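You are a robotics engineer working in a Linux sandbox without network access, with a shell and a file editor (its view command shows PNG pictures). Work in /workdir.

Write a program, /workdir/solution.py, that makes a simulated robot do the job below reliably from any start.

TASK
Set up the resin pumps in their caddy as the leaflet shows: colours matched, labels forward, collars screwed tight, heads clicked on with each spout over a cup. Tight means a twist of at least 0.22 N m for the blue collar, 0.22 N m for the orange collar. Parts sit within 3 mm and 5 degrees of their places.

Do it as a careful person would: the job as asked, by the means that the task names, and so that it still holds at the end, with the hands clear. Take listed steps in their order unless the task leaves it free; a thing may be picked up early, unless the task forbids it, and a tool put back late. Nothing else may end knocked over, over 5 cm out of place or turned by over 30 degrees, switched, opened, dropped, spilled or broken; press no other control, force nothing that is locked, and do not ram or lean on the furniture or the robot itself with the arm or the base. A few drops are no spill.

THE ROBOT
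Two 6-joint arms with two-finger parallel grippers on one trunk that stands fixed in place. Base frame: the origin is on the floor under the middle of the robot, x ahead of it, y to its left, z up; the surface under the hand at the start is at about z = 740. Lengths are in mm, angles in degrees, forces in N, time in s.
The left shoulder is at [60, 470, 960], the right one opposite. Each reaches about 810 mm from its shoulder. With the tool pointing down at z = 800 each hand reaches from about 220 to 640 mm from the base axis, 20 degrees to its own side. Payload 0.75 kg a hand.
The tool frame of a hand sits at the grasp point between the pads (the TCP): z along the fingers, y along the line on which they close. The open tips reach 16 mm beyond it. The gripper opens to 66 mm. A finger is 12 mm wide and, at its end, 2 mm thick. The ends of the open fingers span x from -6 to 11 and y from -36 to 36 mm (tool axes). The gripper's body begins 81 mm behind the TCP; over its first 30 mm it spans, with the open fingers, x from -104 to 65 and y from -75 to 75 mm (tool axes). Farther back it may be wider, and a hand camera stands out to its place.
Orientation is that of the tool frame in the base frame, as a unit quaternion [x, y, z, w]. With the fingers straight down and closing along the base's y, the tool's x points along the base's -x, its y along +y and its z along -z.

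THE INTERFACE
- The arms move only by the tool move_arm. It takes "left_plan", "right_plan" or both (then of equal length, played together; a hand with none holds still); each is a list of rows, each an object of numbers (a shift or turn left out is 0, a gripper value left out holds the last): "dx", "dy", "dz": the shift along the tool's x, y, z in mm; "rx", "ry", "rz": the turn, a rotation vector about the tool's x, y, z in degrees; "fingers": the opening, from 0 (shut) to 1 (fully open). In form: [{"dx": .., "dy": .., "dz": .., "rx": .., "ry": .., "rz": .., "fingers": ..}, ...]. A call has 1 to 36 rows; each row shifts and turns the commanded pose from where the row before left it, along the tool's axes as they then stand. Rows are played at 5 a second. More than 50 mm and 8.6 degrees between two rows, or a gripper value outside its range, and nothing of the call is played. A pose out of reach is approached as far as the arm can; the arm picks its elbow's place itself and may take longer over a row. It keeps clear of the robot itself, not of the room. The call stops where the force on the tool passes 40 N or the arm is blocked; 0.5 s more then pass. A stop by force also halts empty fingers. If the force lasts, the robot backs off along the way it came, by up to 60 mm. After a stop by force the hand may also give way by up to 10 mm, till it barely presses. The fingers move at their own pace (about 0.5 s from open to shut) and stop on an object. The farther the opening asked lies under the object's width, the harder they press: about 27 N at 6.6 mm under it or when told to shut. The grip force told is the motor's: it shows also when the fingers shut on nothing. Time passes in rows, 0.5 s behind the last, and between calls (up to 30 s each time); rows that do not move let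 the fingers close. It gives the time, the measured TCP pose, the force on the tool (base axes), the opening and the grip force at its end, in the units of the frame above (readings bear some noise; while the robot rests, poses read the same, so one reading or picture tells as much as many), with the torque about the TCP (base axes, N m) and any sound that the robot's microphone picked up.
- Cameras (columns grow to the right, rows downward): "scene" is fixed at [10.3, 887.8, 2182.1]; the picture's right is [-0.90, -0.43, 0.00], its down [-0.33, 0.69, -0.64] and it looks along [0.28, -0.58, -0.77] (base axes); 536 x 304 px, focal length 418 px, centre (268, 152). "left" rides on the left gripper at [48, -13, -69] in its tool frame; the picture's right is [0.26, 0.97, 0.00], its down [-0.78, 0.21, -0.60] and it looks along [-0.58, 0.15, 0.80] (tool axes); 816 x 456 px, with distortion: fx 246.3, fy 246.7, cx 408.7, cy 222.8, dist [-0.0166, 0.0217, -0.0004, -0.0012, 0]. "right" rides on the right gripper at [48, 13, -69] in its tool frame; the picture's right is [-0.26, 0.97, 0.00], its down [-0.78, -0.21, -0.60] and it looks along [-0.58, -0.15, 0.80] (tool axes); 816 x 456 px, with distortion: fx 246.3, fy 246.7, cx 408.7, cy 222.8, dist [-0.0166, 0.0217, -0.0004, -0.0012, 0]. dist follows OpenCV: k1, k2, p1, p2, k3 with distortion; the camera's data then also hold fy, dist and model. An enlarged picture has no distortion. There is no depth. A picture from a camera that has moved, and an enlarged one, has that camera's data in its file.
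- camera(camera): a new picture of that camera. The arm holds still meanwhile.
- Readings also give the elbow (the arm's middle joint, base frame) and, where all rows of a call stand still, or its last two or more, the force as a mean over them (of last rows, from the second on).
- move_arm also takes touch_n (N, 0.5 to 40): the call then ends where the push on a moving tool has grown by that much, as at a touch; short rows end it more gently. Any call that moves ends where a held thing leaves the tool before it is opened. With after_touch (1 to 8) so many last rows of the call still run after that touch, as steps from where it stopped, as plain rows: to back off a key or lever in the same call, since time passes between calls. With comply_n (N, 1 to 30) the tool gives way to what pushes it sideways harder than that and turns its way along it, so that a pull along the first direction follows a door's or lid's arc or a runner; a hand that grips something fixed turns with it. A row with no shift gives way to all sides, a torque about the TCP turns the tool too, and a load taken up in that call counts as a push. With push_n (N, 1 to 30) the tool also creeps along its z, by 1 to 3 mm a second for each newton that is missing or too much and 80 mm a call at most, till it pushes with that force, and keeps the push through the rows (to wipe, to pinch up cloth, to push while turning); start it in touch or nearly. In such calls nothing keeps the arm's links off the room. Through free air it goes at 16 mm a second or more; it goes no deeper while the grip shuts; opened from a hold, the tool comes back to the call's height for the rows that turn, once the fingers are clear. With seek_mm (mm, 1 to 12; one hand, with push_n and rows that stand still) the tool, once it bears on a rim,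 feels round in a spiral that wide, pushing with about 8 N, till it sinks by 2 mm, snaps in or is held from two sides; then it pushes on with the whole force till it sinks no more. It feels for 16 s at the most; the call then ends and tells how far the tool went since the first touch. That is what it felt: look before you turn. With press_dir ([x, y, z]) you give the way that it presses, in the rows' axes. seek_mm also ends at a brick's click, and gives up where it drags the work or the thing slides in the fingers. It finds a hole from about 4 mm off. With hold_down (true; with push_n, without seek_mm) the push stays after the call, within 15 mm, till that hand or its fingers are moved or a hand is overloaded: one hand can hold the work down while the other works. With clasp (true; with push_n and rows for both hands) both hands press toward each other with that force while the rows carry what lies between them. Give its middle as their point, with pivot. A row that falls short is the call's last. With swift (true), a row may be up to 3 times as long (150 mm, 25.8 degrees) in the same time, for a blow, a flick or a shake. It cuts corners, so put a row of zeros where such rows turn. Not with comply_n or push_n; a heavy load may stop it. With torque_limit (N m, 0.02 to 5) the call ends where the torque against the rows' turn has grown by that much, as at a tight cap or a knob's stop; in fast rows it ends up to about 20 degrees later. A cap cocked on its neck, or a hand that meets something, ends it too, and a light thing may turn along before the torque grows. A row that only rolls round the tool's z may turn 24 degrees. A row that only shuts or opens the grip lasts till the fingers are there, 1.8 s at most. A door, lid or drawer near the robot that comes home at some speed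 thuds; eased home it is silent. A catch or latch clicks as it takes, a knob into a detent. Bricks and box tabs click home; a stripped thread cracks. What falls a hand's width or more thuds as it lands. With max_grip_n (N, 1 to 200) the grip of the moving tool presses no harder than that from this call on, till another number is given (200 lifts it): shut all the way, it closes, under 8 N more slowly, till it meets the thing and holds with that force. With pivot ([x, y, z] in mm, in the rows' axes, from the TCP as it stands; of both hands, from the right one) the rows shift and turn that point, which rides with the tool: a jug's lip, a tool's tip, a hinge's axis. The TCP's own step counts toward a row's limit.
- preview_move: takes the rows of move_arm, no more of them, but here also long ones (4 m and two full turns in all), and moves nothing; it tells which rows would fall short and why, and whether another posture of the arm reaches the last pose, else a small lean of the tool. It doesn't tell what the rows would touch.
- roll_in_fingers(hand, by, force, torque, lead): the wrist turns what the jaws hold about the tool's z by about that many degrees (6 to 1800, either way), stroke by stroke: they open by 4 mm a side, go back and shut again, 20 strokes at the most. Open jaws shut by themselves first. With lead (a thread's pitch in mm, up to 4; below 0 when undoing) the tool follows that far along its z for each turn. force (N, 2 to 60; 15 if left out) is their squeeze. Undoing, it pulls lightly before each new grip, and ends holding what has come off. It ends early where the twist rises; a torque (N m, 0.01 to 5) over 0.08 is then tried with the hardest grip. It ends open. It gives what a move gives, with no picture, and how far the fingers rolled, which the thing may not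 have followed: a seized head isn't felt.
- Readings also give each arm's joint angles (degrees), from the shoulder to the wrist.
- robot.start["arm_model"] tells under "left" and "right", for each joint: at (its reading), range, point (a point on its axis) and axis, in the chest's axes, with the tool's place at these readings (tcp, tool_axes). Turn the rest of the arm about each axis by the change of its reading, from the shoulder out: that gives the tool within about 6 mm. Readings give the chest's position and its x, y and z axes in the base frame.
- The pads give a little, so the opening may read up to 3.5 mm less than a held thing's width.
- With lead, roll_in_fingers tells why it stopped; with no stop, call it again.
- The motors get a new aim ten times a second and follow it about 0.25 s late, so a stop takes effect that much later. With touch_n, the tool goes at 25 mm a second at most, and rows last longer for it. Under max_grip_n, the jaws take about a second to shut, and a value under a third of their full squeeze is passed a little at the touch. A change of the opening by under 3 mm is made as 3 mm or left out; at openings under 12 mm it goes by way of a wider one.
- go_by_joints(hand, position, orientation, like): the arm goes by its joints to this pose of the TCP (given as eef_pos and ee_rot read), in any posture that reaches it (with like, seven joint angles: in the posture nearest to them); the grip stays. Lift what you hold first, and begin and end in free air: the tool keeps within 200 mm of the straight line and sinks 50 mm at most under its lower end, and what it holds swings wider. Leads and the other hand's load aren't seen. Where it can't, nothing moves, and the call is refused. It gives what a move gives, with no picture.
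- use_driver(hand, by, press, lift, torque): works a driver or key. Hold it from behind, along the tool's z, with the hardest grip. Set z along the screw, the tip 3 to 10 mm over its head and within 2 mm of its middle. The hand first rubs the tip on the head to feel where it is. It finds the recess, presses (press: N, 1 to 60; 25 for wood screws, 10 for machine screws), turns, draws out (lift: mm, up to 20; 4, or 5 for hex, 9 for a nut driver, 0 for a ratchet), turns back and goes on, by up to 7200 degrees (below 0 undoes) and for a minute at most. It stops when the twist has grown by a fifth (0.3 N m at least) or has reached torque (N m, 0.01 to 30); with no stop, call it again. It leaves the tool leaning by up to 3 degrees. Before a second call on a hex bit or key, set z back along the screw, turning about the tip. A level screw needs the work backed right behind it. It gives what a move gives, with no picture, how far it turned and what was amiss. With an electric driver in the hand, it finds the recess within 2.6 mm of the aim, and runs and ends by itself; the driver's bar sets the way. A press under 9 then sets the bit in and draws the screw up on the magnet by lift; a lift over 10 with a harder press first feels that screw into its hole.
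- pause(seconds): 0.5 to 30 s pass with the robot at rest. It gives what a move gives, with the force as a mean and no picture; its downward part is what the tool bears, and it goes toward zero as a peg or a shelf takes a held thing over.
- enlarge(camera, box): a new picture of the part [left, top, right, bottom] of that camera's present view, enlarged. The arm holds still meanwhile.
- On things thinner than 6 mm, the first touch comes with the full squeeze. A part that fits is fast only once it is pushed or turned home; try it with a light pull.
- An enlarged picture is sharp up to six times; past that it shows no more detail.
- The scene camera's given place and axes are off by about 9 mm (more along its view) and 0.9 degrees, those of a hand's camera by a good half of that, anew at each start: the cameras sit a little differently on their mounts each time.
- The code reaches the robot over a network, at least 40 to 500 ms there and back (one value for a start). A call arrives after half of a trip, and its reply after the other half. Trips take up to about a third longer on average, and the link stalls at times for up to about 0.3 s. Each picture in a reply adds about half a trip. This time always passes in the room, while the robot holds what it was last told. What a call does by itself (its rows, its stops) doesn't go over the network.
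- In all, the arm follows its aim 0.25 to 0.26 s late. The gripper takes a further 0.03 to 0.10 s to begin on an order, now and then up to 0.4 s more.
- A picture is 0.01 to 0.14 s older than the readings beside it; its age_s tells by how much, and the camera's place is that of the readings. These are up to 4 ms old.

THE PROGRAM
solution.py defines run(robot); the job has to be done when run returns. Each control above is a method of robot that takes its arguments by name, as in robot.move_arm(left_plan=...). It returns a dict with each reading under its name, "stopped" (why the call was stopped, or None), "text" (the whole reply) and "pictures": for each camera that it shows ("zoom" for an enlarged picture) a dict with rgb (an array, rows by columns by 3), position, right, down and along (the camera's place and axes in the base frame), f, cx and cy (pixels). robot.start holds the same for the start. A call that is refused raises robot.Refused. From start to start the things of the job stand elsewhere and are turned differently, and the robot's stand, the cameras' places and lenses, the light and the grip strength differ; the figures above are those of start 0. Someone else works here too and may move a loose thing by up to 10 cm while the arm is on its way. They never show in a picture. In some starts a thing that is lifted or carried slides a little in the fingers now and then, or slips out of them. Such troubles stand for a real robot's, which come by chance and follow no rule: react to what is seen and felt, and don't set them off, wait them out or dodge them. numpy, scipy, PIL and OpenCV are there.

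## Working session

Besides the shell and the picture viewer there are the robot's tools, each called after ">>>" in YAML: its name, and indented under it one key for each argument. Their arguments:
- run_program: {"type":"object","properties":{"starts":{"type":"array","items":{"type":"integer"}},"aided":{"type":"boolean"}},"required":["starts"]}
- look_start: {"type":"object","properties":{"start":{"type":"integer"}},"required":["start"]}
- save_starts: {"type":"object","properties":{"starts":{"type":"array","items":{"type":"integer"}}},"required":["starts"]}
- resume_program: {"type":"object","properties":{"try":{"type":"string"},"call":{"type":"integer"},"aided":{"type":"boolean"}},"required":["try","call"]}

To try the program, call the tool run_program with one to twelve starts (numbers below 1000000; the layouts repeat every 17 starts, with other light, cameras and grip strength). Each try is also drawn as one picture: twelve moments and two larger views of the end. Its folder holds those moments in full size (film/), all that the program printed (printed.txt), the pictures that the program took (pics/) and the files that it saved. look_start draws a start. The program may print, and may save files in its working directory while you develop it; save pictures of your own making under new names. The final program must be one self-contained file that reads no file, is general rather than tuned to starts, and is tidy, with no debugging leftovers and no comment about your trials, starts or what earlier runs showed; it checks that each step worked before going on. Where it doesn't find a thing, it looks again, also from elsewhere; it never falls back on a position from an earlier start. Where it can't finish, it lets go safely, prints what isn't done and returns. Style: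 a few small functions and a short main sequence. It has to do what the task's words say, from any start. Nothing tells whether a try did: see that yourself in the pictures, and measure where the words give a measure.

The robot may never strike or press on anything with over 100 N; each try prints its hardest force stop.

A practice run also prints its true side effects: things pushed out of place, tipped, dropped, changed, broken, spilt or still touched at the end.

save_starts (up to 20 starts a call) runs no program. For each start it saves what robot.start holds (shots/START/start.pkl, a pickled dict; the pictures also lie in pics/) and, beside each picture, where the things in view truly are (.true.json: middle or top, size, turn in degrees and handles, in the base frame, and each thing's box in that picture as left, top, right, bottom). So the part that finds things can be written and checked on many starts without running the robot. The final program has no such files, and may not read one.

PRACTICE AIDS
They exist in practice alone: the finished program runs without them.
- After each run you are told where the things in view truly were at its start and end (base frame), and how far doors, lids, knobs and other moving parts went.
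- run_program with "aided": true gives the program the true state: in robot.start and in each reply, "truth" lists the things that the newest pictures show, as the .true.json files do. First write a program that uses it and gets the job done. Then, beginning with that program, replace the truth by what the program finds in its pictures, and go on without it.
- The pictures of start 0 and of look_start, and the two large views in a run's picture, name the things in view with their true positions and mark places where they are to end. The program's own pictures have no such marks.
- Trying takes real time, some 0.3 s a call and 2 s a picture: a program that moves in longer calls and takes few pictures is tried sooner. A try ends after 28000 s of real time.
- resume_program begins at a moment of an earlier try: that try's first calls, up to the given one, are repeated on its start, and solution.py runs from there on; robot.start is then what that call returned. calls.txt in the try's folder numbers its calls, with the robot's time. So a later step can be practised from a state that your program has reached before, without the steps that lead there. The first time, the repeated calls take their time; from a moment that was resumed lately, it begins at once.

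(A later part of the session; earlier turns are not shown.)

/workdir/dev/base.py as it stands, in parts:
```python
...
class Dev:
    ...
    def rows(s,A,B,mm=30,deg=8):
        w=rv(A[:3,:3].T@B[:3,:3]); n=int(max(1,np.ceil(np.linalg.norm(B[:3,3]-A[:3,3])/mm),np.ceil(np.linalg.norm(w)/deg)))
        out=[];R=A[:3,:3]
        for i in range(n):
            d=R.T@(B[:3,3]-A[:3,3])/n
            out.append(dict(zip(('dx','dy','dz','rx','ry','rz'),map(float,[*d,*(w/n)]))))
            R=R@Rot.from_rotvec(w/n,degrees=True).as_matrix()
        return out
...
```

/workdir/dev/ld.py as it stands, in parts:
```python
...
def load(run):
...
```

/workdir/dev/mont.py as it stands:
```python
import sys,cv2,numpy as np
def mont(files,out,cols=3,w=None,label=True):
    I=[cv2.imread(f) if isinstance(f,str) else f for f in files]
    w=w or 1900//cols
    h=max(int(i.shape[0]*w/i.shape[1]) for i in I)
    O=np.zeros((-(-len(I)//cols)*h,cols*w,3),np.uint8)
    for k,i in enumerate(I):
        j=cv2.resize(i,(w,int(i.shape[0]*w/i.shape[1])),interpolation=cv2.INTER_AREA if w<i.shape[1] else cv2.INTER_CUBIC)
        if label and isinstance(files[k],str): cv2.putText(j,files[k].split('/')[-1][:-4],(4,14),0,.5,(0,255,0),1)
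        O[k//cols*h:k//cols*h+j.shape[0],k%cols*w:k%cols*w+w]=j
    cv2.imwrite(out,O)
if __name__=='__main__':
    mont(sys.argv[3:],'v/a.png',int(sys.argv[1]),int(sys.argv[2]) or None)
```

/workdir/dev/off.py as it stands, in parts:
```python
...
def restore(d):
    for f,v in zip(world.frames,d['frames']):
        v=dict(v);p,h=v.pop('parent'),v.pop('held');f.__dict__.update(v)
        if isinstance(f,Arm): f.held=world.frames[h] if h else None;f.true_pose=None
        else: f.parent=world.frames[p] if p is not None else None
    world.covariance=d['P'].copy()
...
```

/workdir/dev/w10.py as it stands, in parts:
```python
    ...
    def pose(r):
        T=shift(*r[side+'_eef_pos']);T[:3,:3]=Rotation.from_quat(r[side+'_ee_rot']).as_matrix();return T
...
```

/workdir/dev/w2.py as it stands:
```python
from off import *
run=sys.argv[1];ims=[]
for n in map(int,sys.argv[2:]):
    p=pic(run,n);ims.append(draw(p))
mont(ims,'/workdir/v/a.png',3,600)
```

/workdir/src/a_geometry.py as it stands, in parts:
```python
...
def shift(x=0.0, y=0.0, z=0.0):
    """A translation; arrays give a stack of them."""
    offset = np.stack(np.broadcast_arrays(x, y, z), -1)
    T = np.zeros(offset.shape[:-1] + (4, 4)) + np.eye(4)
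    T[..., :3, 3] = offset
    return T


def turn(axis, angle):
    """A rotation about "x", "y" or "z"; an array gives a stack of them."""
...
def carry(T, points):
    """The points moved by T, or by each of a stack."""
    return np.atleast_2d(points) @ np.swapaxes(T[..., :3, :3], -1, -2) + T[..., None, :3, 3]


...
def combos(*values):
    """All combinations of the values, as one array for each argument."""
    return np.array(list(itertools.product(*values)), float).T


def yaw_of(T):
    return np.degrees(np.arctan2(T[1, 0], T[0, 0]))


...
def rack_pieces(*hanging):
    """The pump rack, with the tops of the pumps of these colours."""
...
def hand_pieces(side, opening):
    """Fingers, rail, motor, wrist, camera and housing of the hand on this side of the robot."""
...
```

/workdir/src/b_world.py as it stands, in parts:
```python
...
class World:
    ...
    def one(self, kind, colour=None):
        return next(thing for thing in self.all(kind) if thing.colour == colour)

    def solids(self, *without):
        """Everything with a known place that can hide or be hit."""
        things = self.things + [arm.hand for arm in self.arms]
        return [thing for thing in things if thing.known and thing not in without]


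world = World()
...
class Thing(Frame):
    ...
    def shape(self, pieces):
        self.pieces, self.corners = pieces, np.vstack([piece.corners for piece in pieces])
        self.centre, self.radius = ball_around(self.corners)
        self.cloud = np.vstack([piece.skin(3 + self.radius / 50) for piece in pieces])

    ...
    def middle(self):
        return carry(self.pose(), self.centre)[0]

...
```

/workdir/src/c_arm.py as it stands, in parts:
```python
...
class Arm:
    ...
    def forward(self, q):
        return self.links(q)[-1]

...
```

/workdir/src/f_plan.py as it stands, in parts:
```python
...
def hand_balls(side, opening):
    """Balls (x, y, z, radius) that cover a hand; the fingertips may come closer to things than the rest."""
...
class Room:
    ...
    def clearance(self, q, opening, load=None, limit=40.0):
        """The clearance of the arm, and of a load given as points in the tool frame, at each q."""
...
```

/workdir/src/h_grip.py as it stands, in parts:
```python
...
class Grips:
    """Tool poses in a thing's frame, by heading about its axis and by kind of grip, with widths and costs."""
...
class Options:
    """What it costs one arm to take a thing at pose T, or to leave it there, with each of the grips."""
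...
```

View /workdir/v/a.png

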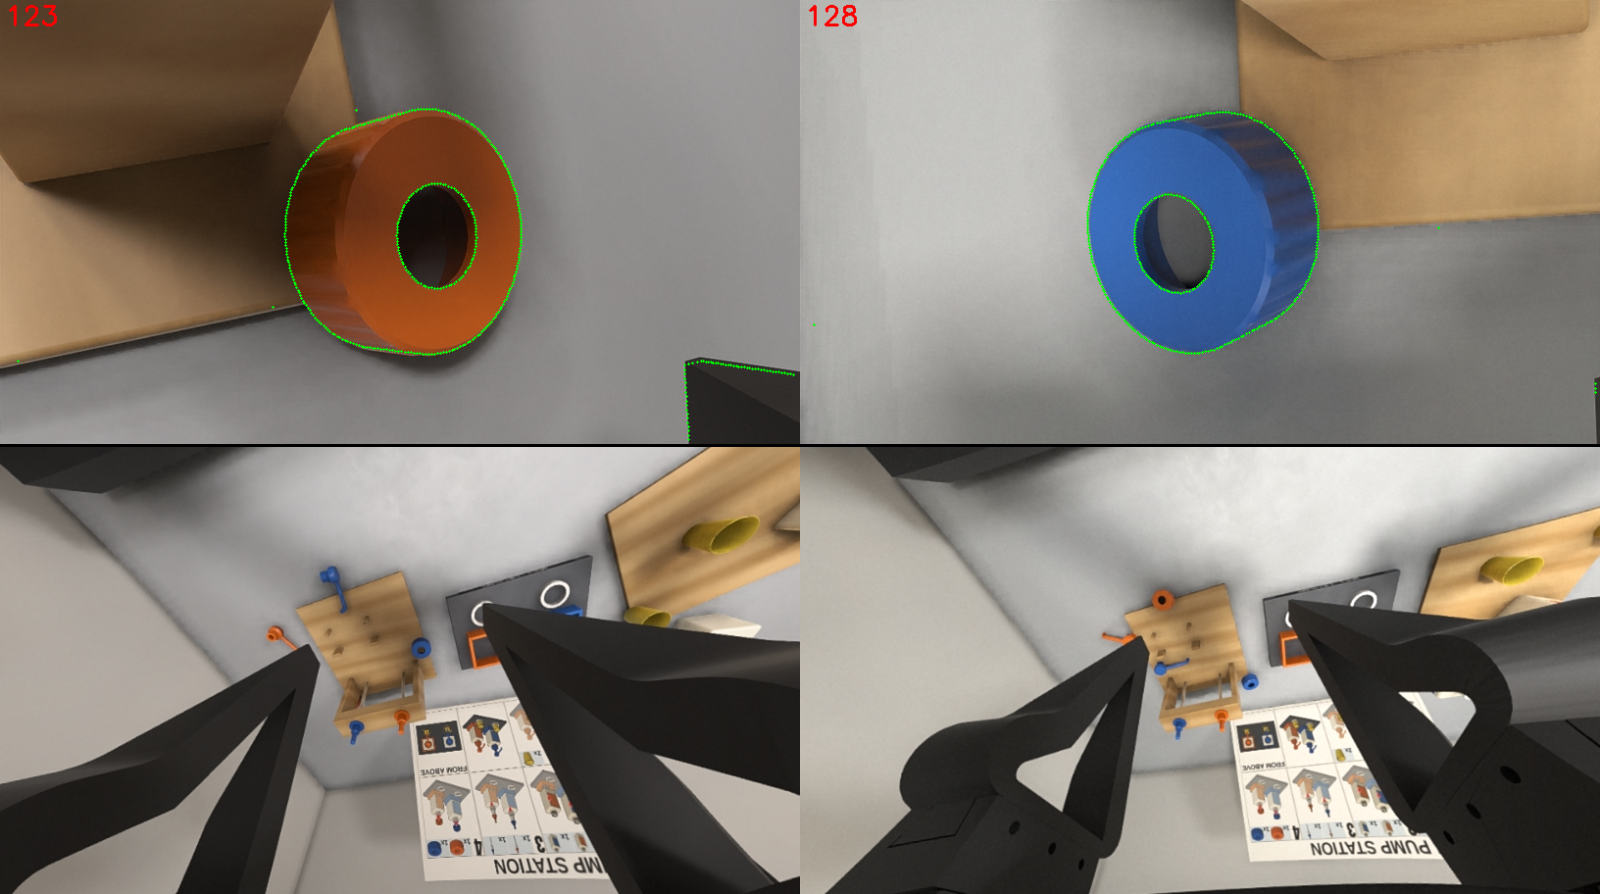

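```bash
cd /workdir/dev && cat > w12.py <<'E'
from off import *
for run,call,colour in(('025_start5',418,'orange'),('017_start7',386,'blue')):
    d=pickle.load(open(f'/workdir/runs/{run}/s{int(call):03d}.pkl','rb'));restore(d);world.one('rack').shape(rack_pieces())
    for a in world.arms: a.hand.shape(hand_pieces(a.side,a.opening))
    t=world.one('collar',colour);arm=world.arms[1]
    print(run,[(str(x),x.middle().round().tolist()) for x in world.solids() if norm(x.middle()-t.middle())<300],world.one('leaflet').pose()[:3,3],yaw_of(world.one('leaflet').pose()))
    for rolls in((0,),(-10,10),(-20,20),(-30,30)):
        lean,short,roll=combos(range(-80,81,10),(0,5,10),rolls)
        g=Grips(shift(z=10)@turn('y',180+lean)@turn('x',roll)@shift(z=-short),np.full(len(lean),35.7),0.,np.arange(0,360,5))
        o=Options(arm,t,t.pose(),40,g);rows=[]
        idx=np.argwhere(np.isfinite(o.costs))
        gaps=o.room.clearance(o.q[1][idx[:,0],idx[:,1]],52)
        for k in np.argsort(-gaps)[:60]:
            i=tuple(idx[k]);rows.append((o.room.clearance(o.q[:,i[0],i[1]],52),i,lean[i[1]],short[i[1]],roll[i[1]],(t.pose()@g.poses[i])[:3,2].round(2),o.costs[i]))
        print(rolls,len(idx))
        for r in sorted(rows,key=lambda r:-r[0].min())[:4]: print('   ',r[0],r[1][0]*5,*r[2:])
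E
python3 w12.py
```

```text
025_start5 [('rack', [488.0, -360.0, 806.0]), ('blue head', [372.0, -378.0, 752.0]), ('orange collar', [602.0, -453.0, 756.0]), ('orange head', [434.0, -514.0, 752.0]), ('hand', [542.0, -547.0, 903.0])] [ 789.  -142.7  740. ] -93.51064712079686
(0,) 1331
    [28.9  5.2  6.4] 250 40.0 10.0 0.0 [-0.   0.7 -0.7] 1.9730177633198334
    [32.2  4.9  7. ] 250 30.0 10.0 0.0 [-0.1  0.6 -0.8] 2.3229877275803164
    [32.6  5.1  4.8] 245 40.0 10.0 0.0 [ 0.   0.7 -0.7] 1.564105503877683
    [32.4  4.6  4.5] 240 40.0 10.0 0.0 [ 0.1  0.7 -0.7] 1.3463020474969993
(-10, 10) 2864
    [27.7  9.8 14.2] 285 10.0 10.0 -10.0 [-0.1  0.4 -0.9] 2.6029184579192854
    [36.5  9.2 19.5] 110 -10.0 10.0 10.0 [-0.2  0.4 -0.9] 3.0168921684404335
    [38.7  9.1 11. ] 270 30.0 10.0 -10.0 [-0.1  0.6 -0.8] 2.340985457660426
    [25.6  8.8  8.9] 265 40.0 10.0 -10.0 [ 0.   0.7 -0.7] 1.8947335335645423
(-20, 20) 2945
    [28.6  7.   7. ] 270 40.0 10.0 -20.0 [ 0.1  0.7 -0.7] 1.3749348129918229
    [40.   6.8 19.5] 295 20.0 10.0 -20.0 [-0.1  0.6 -0.8] 2.183654536583
    [40.   6.7 22.4] 115 -10.0 10.0 20.0 [-0.   0.5 -0.9] 1.2626445809315232
    [31.7  6.5  6.5] 265 30.0 10.0 -20.0 [ 0.1  0.6 -0.8] 0.9651474234336268
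(-30, 30) 2900
    [24.   6.1 17.1] 300 30.0 10.0 -30.0 [-0.   0.7 -0.7] 2.0909243901395524
    [39.   5.6 13.5] 100 -30.0 10.0 30.0 [ 0.2  0.7 -0.7] 0.9904817461503654
    [34.4  5.6  7.1] 275 30.0 10.0 -30.0 [ 0.2  0.6 -0.8] 0.8165607293775667
    [37.8  5.3  8.4] 285 30.0 5.0 -30.0 [ 0.1  0.7 -0.7] 1.2146724443036345
017_start7 [('leaflet', [786.0, -109.0, 872.0]), ('rack', [512.0, -360.0, 806.0]), ('blue pump', [407.0, -113.0, 841.0]), ('blue collar', [622.0, -254.0, 755.0]), ('blue head', [534.0, -408.0, 758.0]), ('blue bottle', [405.0, -114.0, 819.0]), ('orange collar', [399.0, -380.0, 758.0]), ('orange head', [450.0, -493.0, 753.0]), ('hand', [552.0, -174.0, 936.0])] [ 809.9 -109.3  740. ] -90.15218654779126
(0,) 778
    [20.6 -2.2 -3.8] 330 -50.0 10.0 0.0 [ 0.5 -0.5 -0.7] 2.0341372637705484
    [ 6.4 -2.4 -4. ] 150 50.0 10.0 0.0 [ 0.5 -0.5 -0.7] 2.034137263770543
    [ 2.2 -4.1 -1. ] 220 20.0 10.0 0.0 [ 0.1  0.  -1. ] 2.826349187264811
    [-2.6 -4.6  1.6] 215 20.0 10.0 0.0 [ 0.1  0.  -1. ] 2.8439788497036567
(-10, 10) 1626
    [ 8.9 -1.7 -0.4] 135 50.0 10.0 10.0 [ 0.5 -0.6 -0.7] 2.3009318571069866
    [19.6 -1.9 -0.7] 315 -50.0 10.0 -10.0 [ 0.5 -0.6 -0.7] 2.3009318571069914
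    [ 9.  -3.1 -3.2] 145 50.0 5.0 10.0 [ 0.6 -0.5 -0.7] 1.5175645854870397
    [-3.8 -4.1 -3.5] 15 -20.0 10.0 -10.0 [ 0.1  0.1 -1. ] 2.3281497394171593
(-20, 20) 1903
    [ 2.  -1.6 -1.3] 175 50.0 10.0 -20.0 [ 0.5 -0.6 -0.7] 1.9650306776962427
    [ 2.6 -2.2 -1. ] 65 -10.0 10.0 20.0 [ 0.2 -0.2 -1. ] 2.6502845742641705
    [12.8 -2.3 -1.4] 355 -50.0 10.0 20.0 [ 0.5 -0.6 -0.7] 1.9650306776962458
    [22.2 -2.4 -2.4] 300 -40.0 10.0 -20.0 [ 0.4 -0.5 -0.8] 2.4692493011608905
(-30, 30) 2093
    [29.3  3.2  7.4] 275 -20.0 10.0 -30.0 [ 0.3 -0.4 -0.8] 2.593156128150862
    [32.1  2.3 14.3] 265 -10.0 10.0 -30.0 [ 0.3 -0.4 -0.9] 2.65538836617885
    [22.6  1.1  2.8] 280 -20.0 10.0 -30.0 [ 0.3 -0.4 -0.9] 2.033472805374901
    [24.  1.  1.] 285 -30.0 10.0 -30.0 [ 0.4 -0.5 -0.8] 2.0530826922210514
```

```bash
cd /workdir/dev && cat > w12.py <<'E'
from off import *
for run,call,colour in(('017_start7',386,'blue'),('025_start5',418,'orange')):
    d=pickle.load(open(f'/workdir/runs/{run}/s{int(call):03d}.pkl','rb'));restore(d);world.one('rack').shape(rack_pieces())
    for a in world.arms: a.hand.shape(hand_pieces(a.side,a.opening))
    t=world.one('collar',colour);arm=world.arms[1]
    b=hand_balls(-1,50);fing=b[:,3]<0
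    for rolls in((0,),(-12,12)):
        lean,short,roll=combos(range(-80,81,10),(0,5,10),rolls)
        g=Grips(shift(z=10)@turn('y',180+lean)@turn('x',roll)@shift(z=-short),np.full(len(lean),35.7),0.,np.arange(0,360,15))
        o=Options(arm,t,t.pose(),40,g);rows=[]
        for i in map(tuple,np.argwhere(np.isfinite(o.costs))):
            P=carry(arm.forward(o.q[:,i[0],i[1]]),b[:,:3]);each=o.room.gaps(P[:,:,None],0.).min(0)
            k=np.where(fing,99,each).argmin()
            rows.append((min(each[fing].min()+3,each[~fing].min()),each[fing].min(),each[~fing].min(),b[k,:3],i[0]*15,lean[i[1]],short[i[1]],roll[i[1]],(t.pose()@g.poses[i])[:3,2].round(2),o.costs[i].round(1)))
        print(rolls)
        for r in sorted(rows,key=lambda r:-r[0])[:7]: print('   ',np.array(r[1:3]),*r[3:])
E
python3 w12.py
```

```text
(0,)
    [2.1 4.9] [ 15.3  43.4 -22. ] 150 50.0 10.0 0.0 [ 0.5 -0.5 -0.7] 2.0
    [3.  3.2] [ 26.  -17.3 -83. ] 30 -20.0 5.0 0.0 [ 0.1 -0.  -1. ] 2.7
    [0.1 5. ] [-16.  -43.4 -22. ] 330 -50.0 10.0 0.0 [ 0.5 -0.5 -0.7] 2.0
    [9.4 3. ] [ -85.3   23.  -108.7] 225 20.0 10.0 0.0 [ 0.   0.1 -1. ] 3.0
    [0.6 3. ] [ 20.  55. -73.] 165 50.0 5.0 0.0 [ 0.6 -0.4 -0.7] 1.2
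    [8.  2.9] [ 26.  -17.3 -83. ] 30 -20.0 10.0 0.0 [ 0.1 -0.  -1. ] 2.7
    [1.1 2.7] [ 28.  53. -45.] 180 60.0 10.0 0.0 [ 0.7 -0.1 -0.7] 1.2
(-12, 12)
    [1.9 5.2] [-16.  -43.4 -22. ] 315 -50.0 10.0 -12.0 [ 0.5 -0.5 -0.7] 1.9
    [1.  5.8] [ 15.3  43.4 -22. ] 135 50.0 10.0 12.0 [ 0.5 -0.5 -0.7] 1.9
    [1.  5.9] [ 15.3  43.4 -22. ] 165 50.0 10.0 -12.0 [ 0.5 -0.5 -0.7] 2.1
    [1.1 3.3] [-16.   43.4 -22. ] 150 50.0 10.0 12.0 [ 0.6 -0.3 -0.7] 1.2
    [3.1 3.3] [ 28. -30. -45.] 30 -20.0 10.0 12.0 [ 0.2 -0.2 -1. ] 2.6
    [0.4 3.1] [-22. -75. -99.] 330 -20.0 10.0 -12.0 [ 0.2 -0.2 -1. ] 2.4
    [0. 3.] [ 28.  53. -45.] 135 50.0 0.0 12.0 [ 0.5 -0.5 -0.7] 2.1
(0,)
    [ 3.1 13.5] [ 15.3 -43.4 -22. ] 240 40.0 10.0 0.0 [ 0.1  0.7 -0.7] 1.3
    [2.1 4.8] [ 65.   1. -92.] 300 -10.0 5.0 0.0 [-0.2  0.  -1. ] 2.9
    [7.8 4.7] [-60. -25. -99.] 165 10.0 10.0 0.0 [-0.1  0.1 -1. ] 2.2
    [1.7 8.1] [ 15.3 -43.4 -22. ] 240 30.0 10.0 0.0 [-0.   0.6 -0.8] 1.4
    [10.6  4.5] [ 65.   1. -70.] 330 -10.0 10.0 0.0 [-0.1  0.1 -1. ] 1.8
    [2.1 4.5] [-100.   23. -102.] 240 50.0 10.0 0.0 [ 0.2  0.8 -0.6] 1.4
    [7.  4.5] [ 65.   1. -92.] 300 -10.0 10.0 0.0 [-0.2  0.  -1. ] 2.9
(-12, 12)
    [ 7.4 22.4] [-60.    8.3 -99. ] 120 -10.0 10.0 12.0 [-0.2  0.4 -0.9] 3.3
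    [ 7.2 14.7] [-100.   23. -102.] 270 40.0 10.0 -12.0 [-0.   0.8 -0.7] 2.2
    [ 7.1 15.1] [ 65.   1. -70.] 285 10.0 10.0 -12.0 [-0.1  0.4 -0.9] 2.0
    [ 6.4 24. ] [ 15.3 -43.4 -22. ] 270 30.0 10.0 -12.0 [-0.   0.6 -0.8] 1.8
    [ 6.  22.8] [ 65.   1. -70.] 285 20.0 10.0 -12.0 [-0.1  0.5 -0.8] 3.2
    [6.  9.8] [-60.  25. -99.] 90 -10.0 10.0 12.0 [-0.1  0.3 -0.9] 1.3
    [ 5.9 13.5] [-60. -25. -99.] 135 0.0 10.0 12.0 [-0.1  0.3 -0.9] 2.1
```

```bash
cd /workdir/dev && W=130 ./lg 025_start3 700 728 | grep -v "caddy q" | head -70
```

```text
[700] left 15 [473.3, 114.0, 839.3] F [-9.3, 5.9, 1.6] w 66.0 
[701] PIC 191 left f 796
[701] blue cup q 1.00 seen 1.00 chi 1 [4.7 0.8 -0.7] tilt 1/0 yaw 0/-40
[701] SITS blue cup [135.6 -8.9 0.6 0. ]
[701] >> plan_transfer blue cup 
[701] << plan 2.2 left w35.0 h270 lean50 at[0. 3.8 34.2] None [392.9 -49. 756. ] cpu 0.6
[701] >> pick_up blue cup 
[702] left 19 [481.5, 110.2, 822.6] F [0.1, -1.7, 3.9] w 55.0 
[703] left 4 [478.8, 109.3, 821.6] F [7.7, -3.3, -4.9] w 55.0 
[704] PIC 192 left f 667
[704] blue cup q 0.97 seen 0.85 chi 3 [4.7 0.4 -0.7] tilt 1/0 yaw 0/-40
[705] left 5 [479.8, 92.2, 810.8] F [-7.2, 4.2, 3.7] w 55.0 
[706] PIC 193 left f 586
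[706] blue cup q 0.96 seen 0.89 chi 2 [4.7 0.4 -0.6] tilt 1/0 yaw -0/-40
[707] left 5 [479.6, 72.8, 795.4] F [-6.8, 4.9, 3.8] w 55.0 
[708] left 2 {'max_grip_n': 8} [481.0, 72.0, 795.4] F [-3.7, 2.2, 2.7] w 32.3 
[709] left 6 [478.6, 73.8, 824.3] F [8.7, -5.1, -6.6] w 32.3 
[710] PIC 194 left f 439
[710] blue cup q 0.86 seen 0.87 chi 2 [4.3 -0.8 -2. ] tilt 4/0 yaw 1/-39
[710] >> set_down left 
[711] left 8 [401.8, -42.3, 837.9] F [-7.9, 8.3, 1.4] w 32.3 
[711] >> call_watcher left 
[712] PIC 195 left f 391
[712] blue cup q 0.85 seen 0.87 chi 0 [2.8 -0.7 -2. ] tilt 0/4 yaw -10/-51
[713] PIC 196 left f 388
[713] blue cup q 0.85 seen 0.87 chi 0 [2.8 -0.9 -1.6] tilt 0/4 yaw -10/-51
[714] left 4 [406.5, -41.7, 822.3] F [-7.2, 6.3, 3.8] w 32.3 
[715] PIC 197 left f 450
[715] blue cup q 0.85 seen 0.87 chi 0 [2.7 -1. -1.9] tilt 1/4 yaw -11/-52
[715] fine [-1.2 -0.2 -3. ] z 772.9
[716] left 3 [406.0, -41.8, 820.0] F [-7.9, 6.7, 3.9] w 32.3 
[716] fine [-0.7 0.5 -3. ] z 770.5
[717] left 3 [406.2, -42.2, 819.0] F [-3.6, 3.0, 2.4] w 32.3 
[717] fine [-0.9 0.9 0. ] z 769.5
[718] left 3 [405.1, -41.0, 817.2] F [-7.9, 6.1, 1.8] w 32.3 
[718] fine [-0. -0.2 -3. ] z 767.8
[719] left 3 [406.4, -41.4, 813.6] F [-4.9, 5.1, 2.9] w 32.3 
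[719] fine [-1. 0.1 0. ] z 764.2
[720] left 3 [405.4, -41.4, 813.2] F [-7.0, 6.8, 3.0] w 32.3 
[720] fine [-0.2 0.1 -3. ] z 763.7
[721] left 3 [405.1, -41.2, 811.3] F [-6.1, 4.4, 5.0] w 32.3 
[721] fine [0.1 -0. -3. ] z 761.8
[722] left 3 [405.3, -42.1, 810.7] F [-7.2, 6.2, 5.8] w 32.3 
[722] fine [-0. 0. -3.] z 761.2
[723] left 3 [405.6, -42.8, 810.6] F [-5.1, 4.7, 6.9] w 32.3 
[723] >> wiggle left 
[724] left 33 [405.8, -42.5, 805.0] F [2.2, -2.6, 1.3] w 30.4 
[724] fine [-0. 0. -3.] z 755.5
[725] left 3 [406.8, -42.3, 802.5] F [0.2, 0.0, 2.3] w 30.4 
[725] << ease_down -3.0
[725] >> let_go left 52.3
[726] left 2 [406.6, -41.8, 801.6] F [-1.7, 1.5, 1.9] w 52.4 
[727] left 6 [412.5, -9.1, 829.6] F [9.1, -8.0, -4.8] w 52.4 
[727] >> locate blue cup 1
[728] left 18 [261.2, 467.6, 999.9] F [5.8, -0.1, 1.7] w 52.4 
[728] !! locate the right camera cannot get a view
[728] !! install the right camera cannot get a view
[728] 
[728] >> recover
[728] >> install blue cup blue
[728] >> locate blue cup 1
[728] !! locate the right camera cannot get a view
[728] !! install the right camera cannot get a view
[728] 
[728] >> recover
[728] >> install blue cup blue
[728] >> locate blue cup 1
[728] !! locate the right camera cannot get a view
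[728] !! install the right camera cannot get a view
[728] 
```

```bash
cd /workdir/dev && python3 - <<'E'
import json,glob
for s in (2,3,4,5):
    for f in glob.glob(f'/workdir/shots/{s}/pics/*scene*.true.json'):
        d=json.load(open(f)); d=d if isinstance(d,list) else d.get('things',d)
        for t in d:
            if 'cup' in t['name']: print(s,{k:v for k,v in t.items() if k!='box'})
E
python3 w2.py 025_start3 191 192 193 194 196 197; ls ../runs/025_start3/*.png ../runs/025_start3/film | head -20
```

```text
2 {'name': 'dosing cup', 'centre': [456.0, 58.0, 769.0], 'size': [38.0, 38.0, 42.0], 'yaw': -93.0, 'tilt': 0, 'foot_top_z': [748.0, 790.0]}
2 {'name': 'dosing cup', 'centre': [497.0, 142.0, 769.0], 'size': [38.0, 38.0, 42.0], 'yaw': 81.0, 'tilt': 0, 'foot_top_z': [748.0, 790.0]}
3 {'name': 'dosing cup', 'centre': [462.0, 64.0, 769.0], 'size': [38.0, 38.0, 42.0], 'yaw': -40.0, 'tilt': 0, 'foot_top_z': [748.0, 790.0]}
3 {'name': 'dosing cup', 'centre': [371.0, 195.0, 756.0], 'size': [38.0, 38.0, 42.0], 'yaw': 50.0, 'tilt': 83, 'foot_top_z': [731.0, 781.0]}
4 {'name': 'dosing cup', 'centre': [423.0, 140.0, 769.0], 'size': [38.0, 38.0, 42.0], 'yaw': 19.0, 'tilt': 0, 'foot_top_z': [748.0, 790.0]}
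4 {'name': 'dosing cup', 'centre': [435.0, 273.0, 769.0], 'size': [38.0, 38.0, 42.0], 'yaw': -27.0, 'tilt': 0, 'foot_top_z': [748.0, 790.0]}
5 {'name': 'dosing cup', 'centre': [460.0, 142.0, 769.0], 'size': [38.0, 38.0, 42.0], 'yaw': 104.0, 'tilt': 0, 'foot_top_z': [748.0, 790.0]}
5 {'name': 'dosing cup', 'centre': [563.0, 91.0, 769.0], 'size': [38.0, 38.0, 42.0], 'yaw': 45.0, 'tilt': 0, 'foot_top_z': [748.0, 790.0]}
../runs/025_start3/film.png

../runs/025_start3/film:
00_0s.png
01_43s.png
02_106s.png
03_161s.png
04_226s.png
05_320s.png
06_497s.png
07_684s.png
08_856s.png
09_1008s.png
10_1248s.png
11_1419s.png
```

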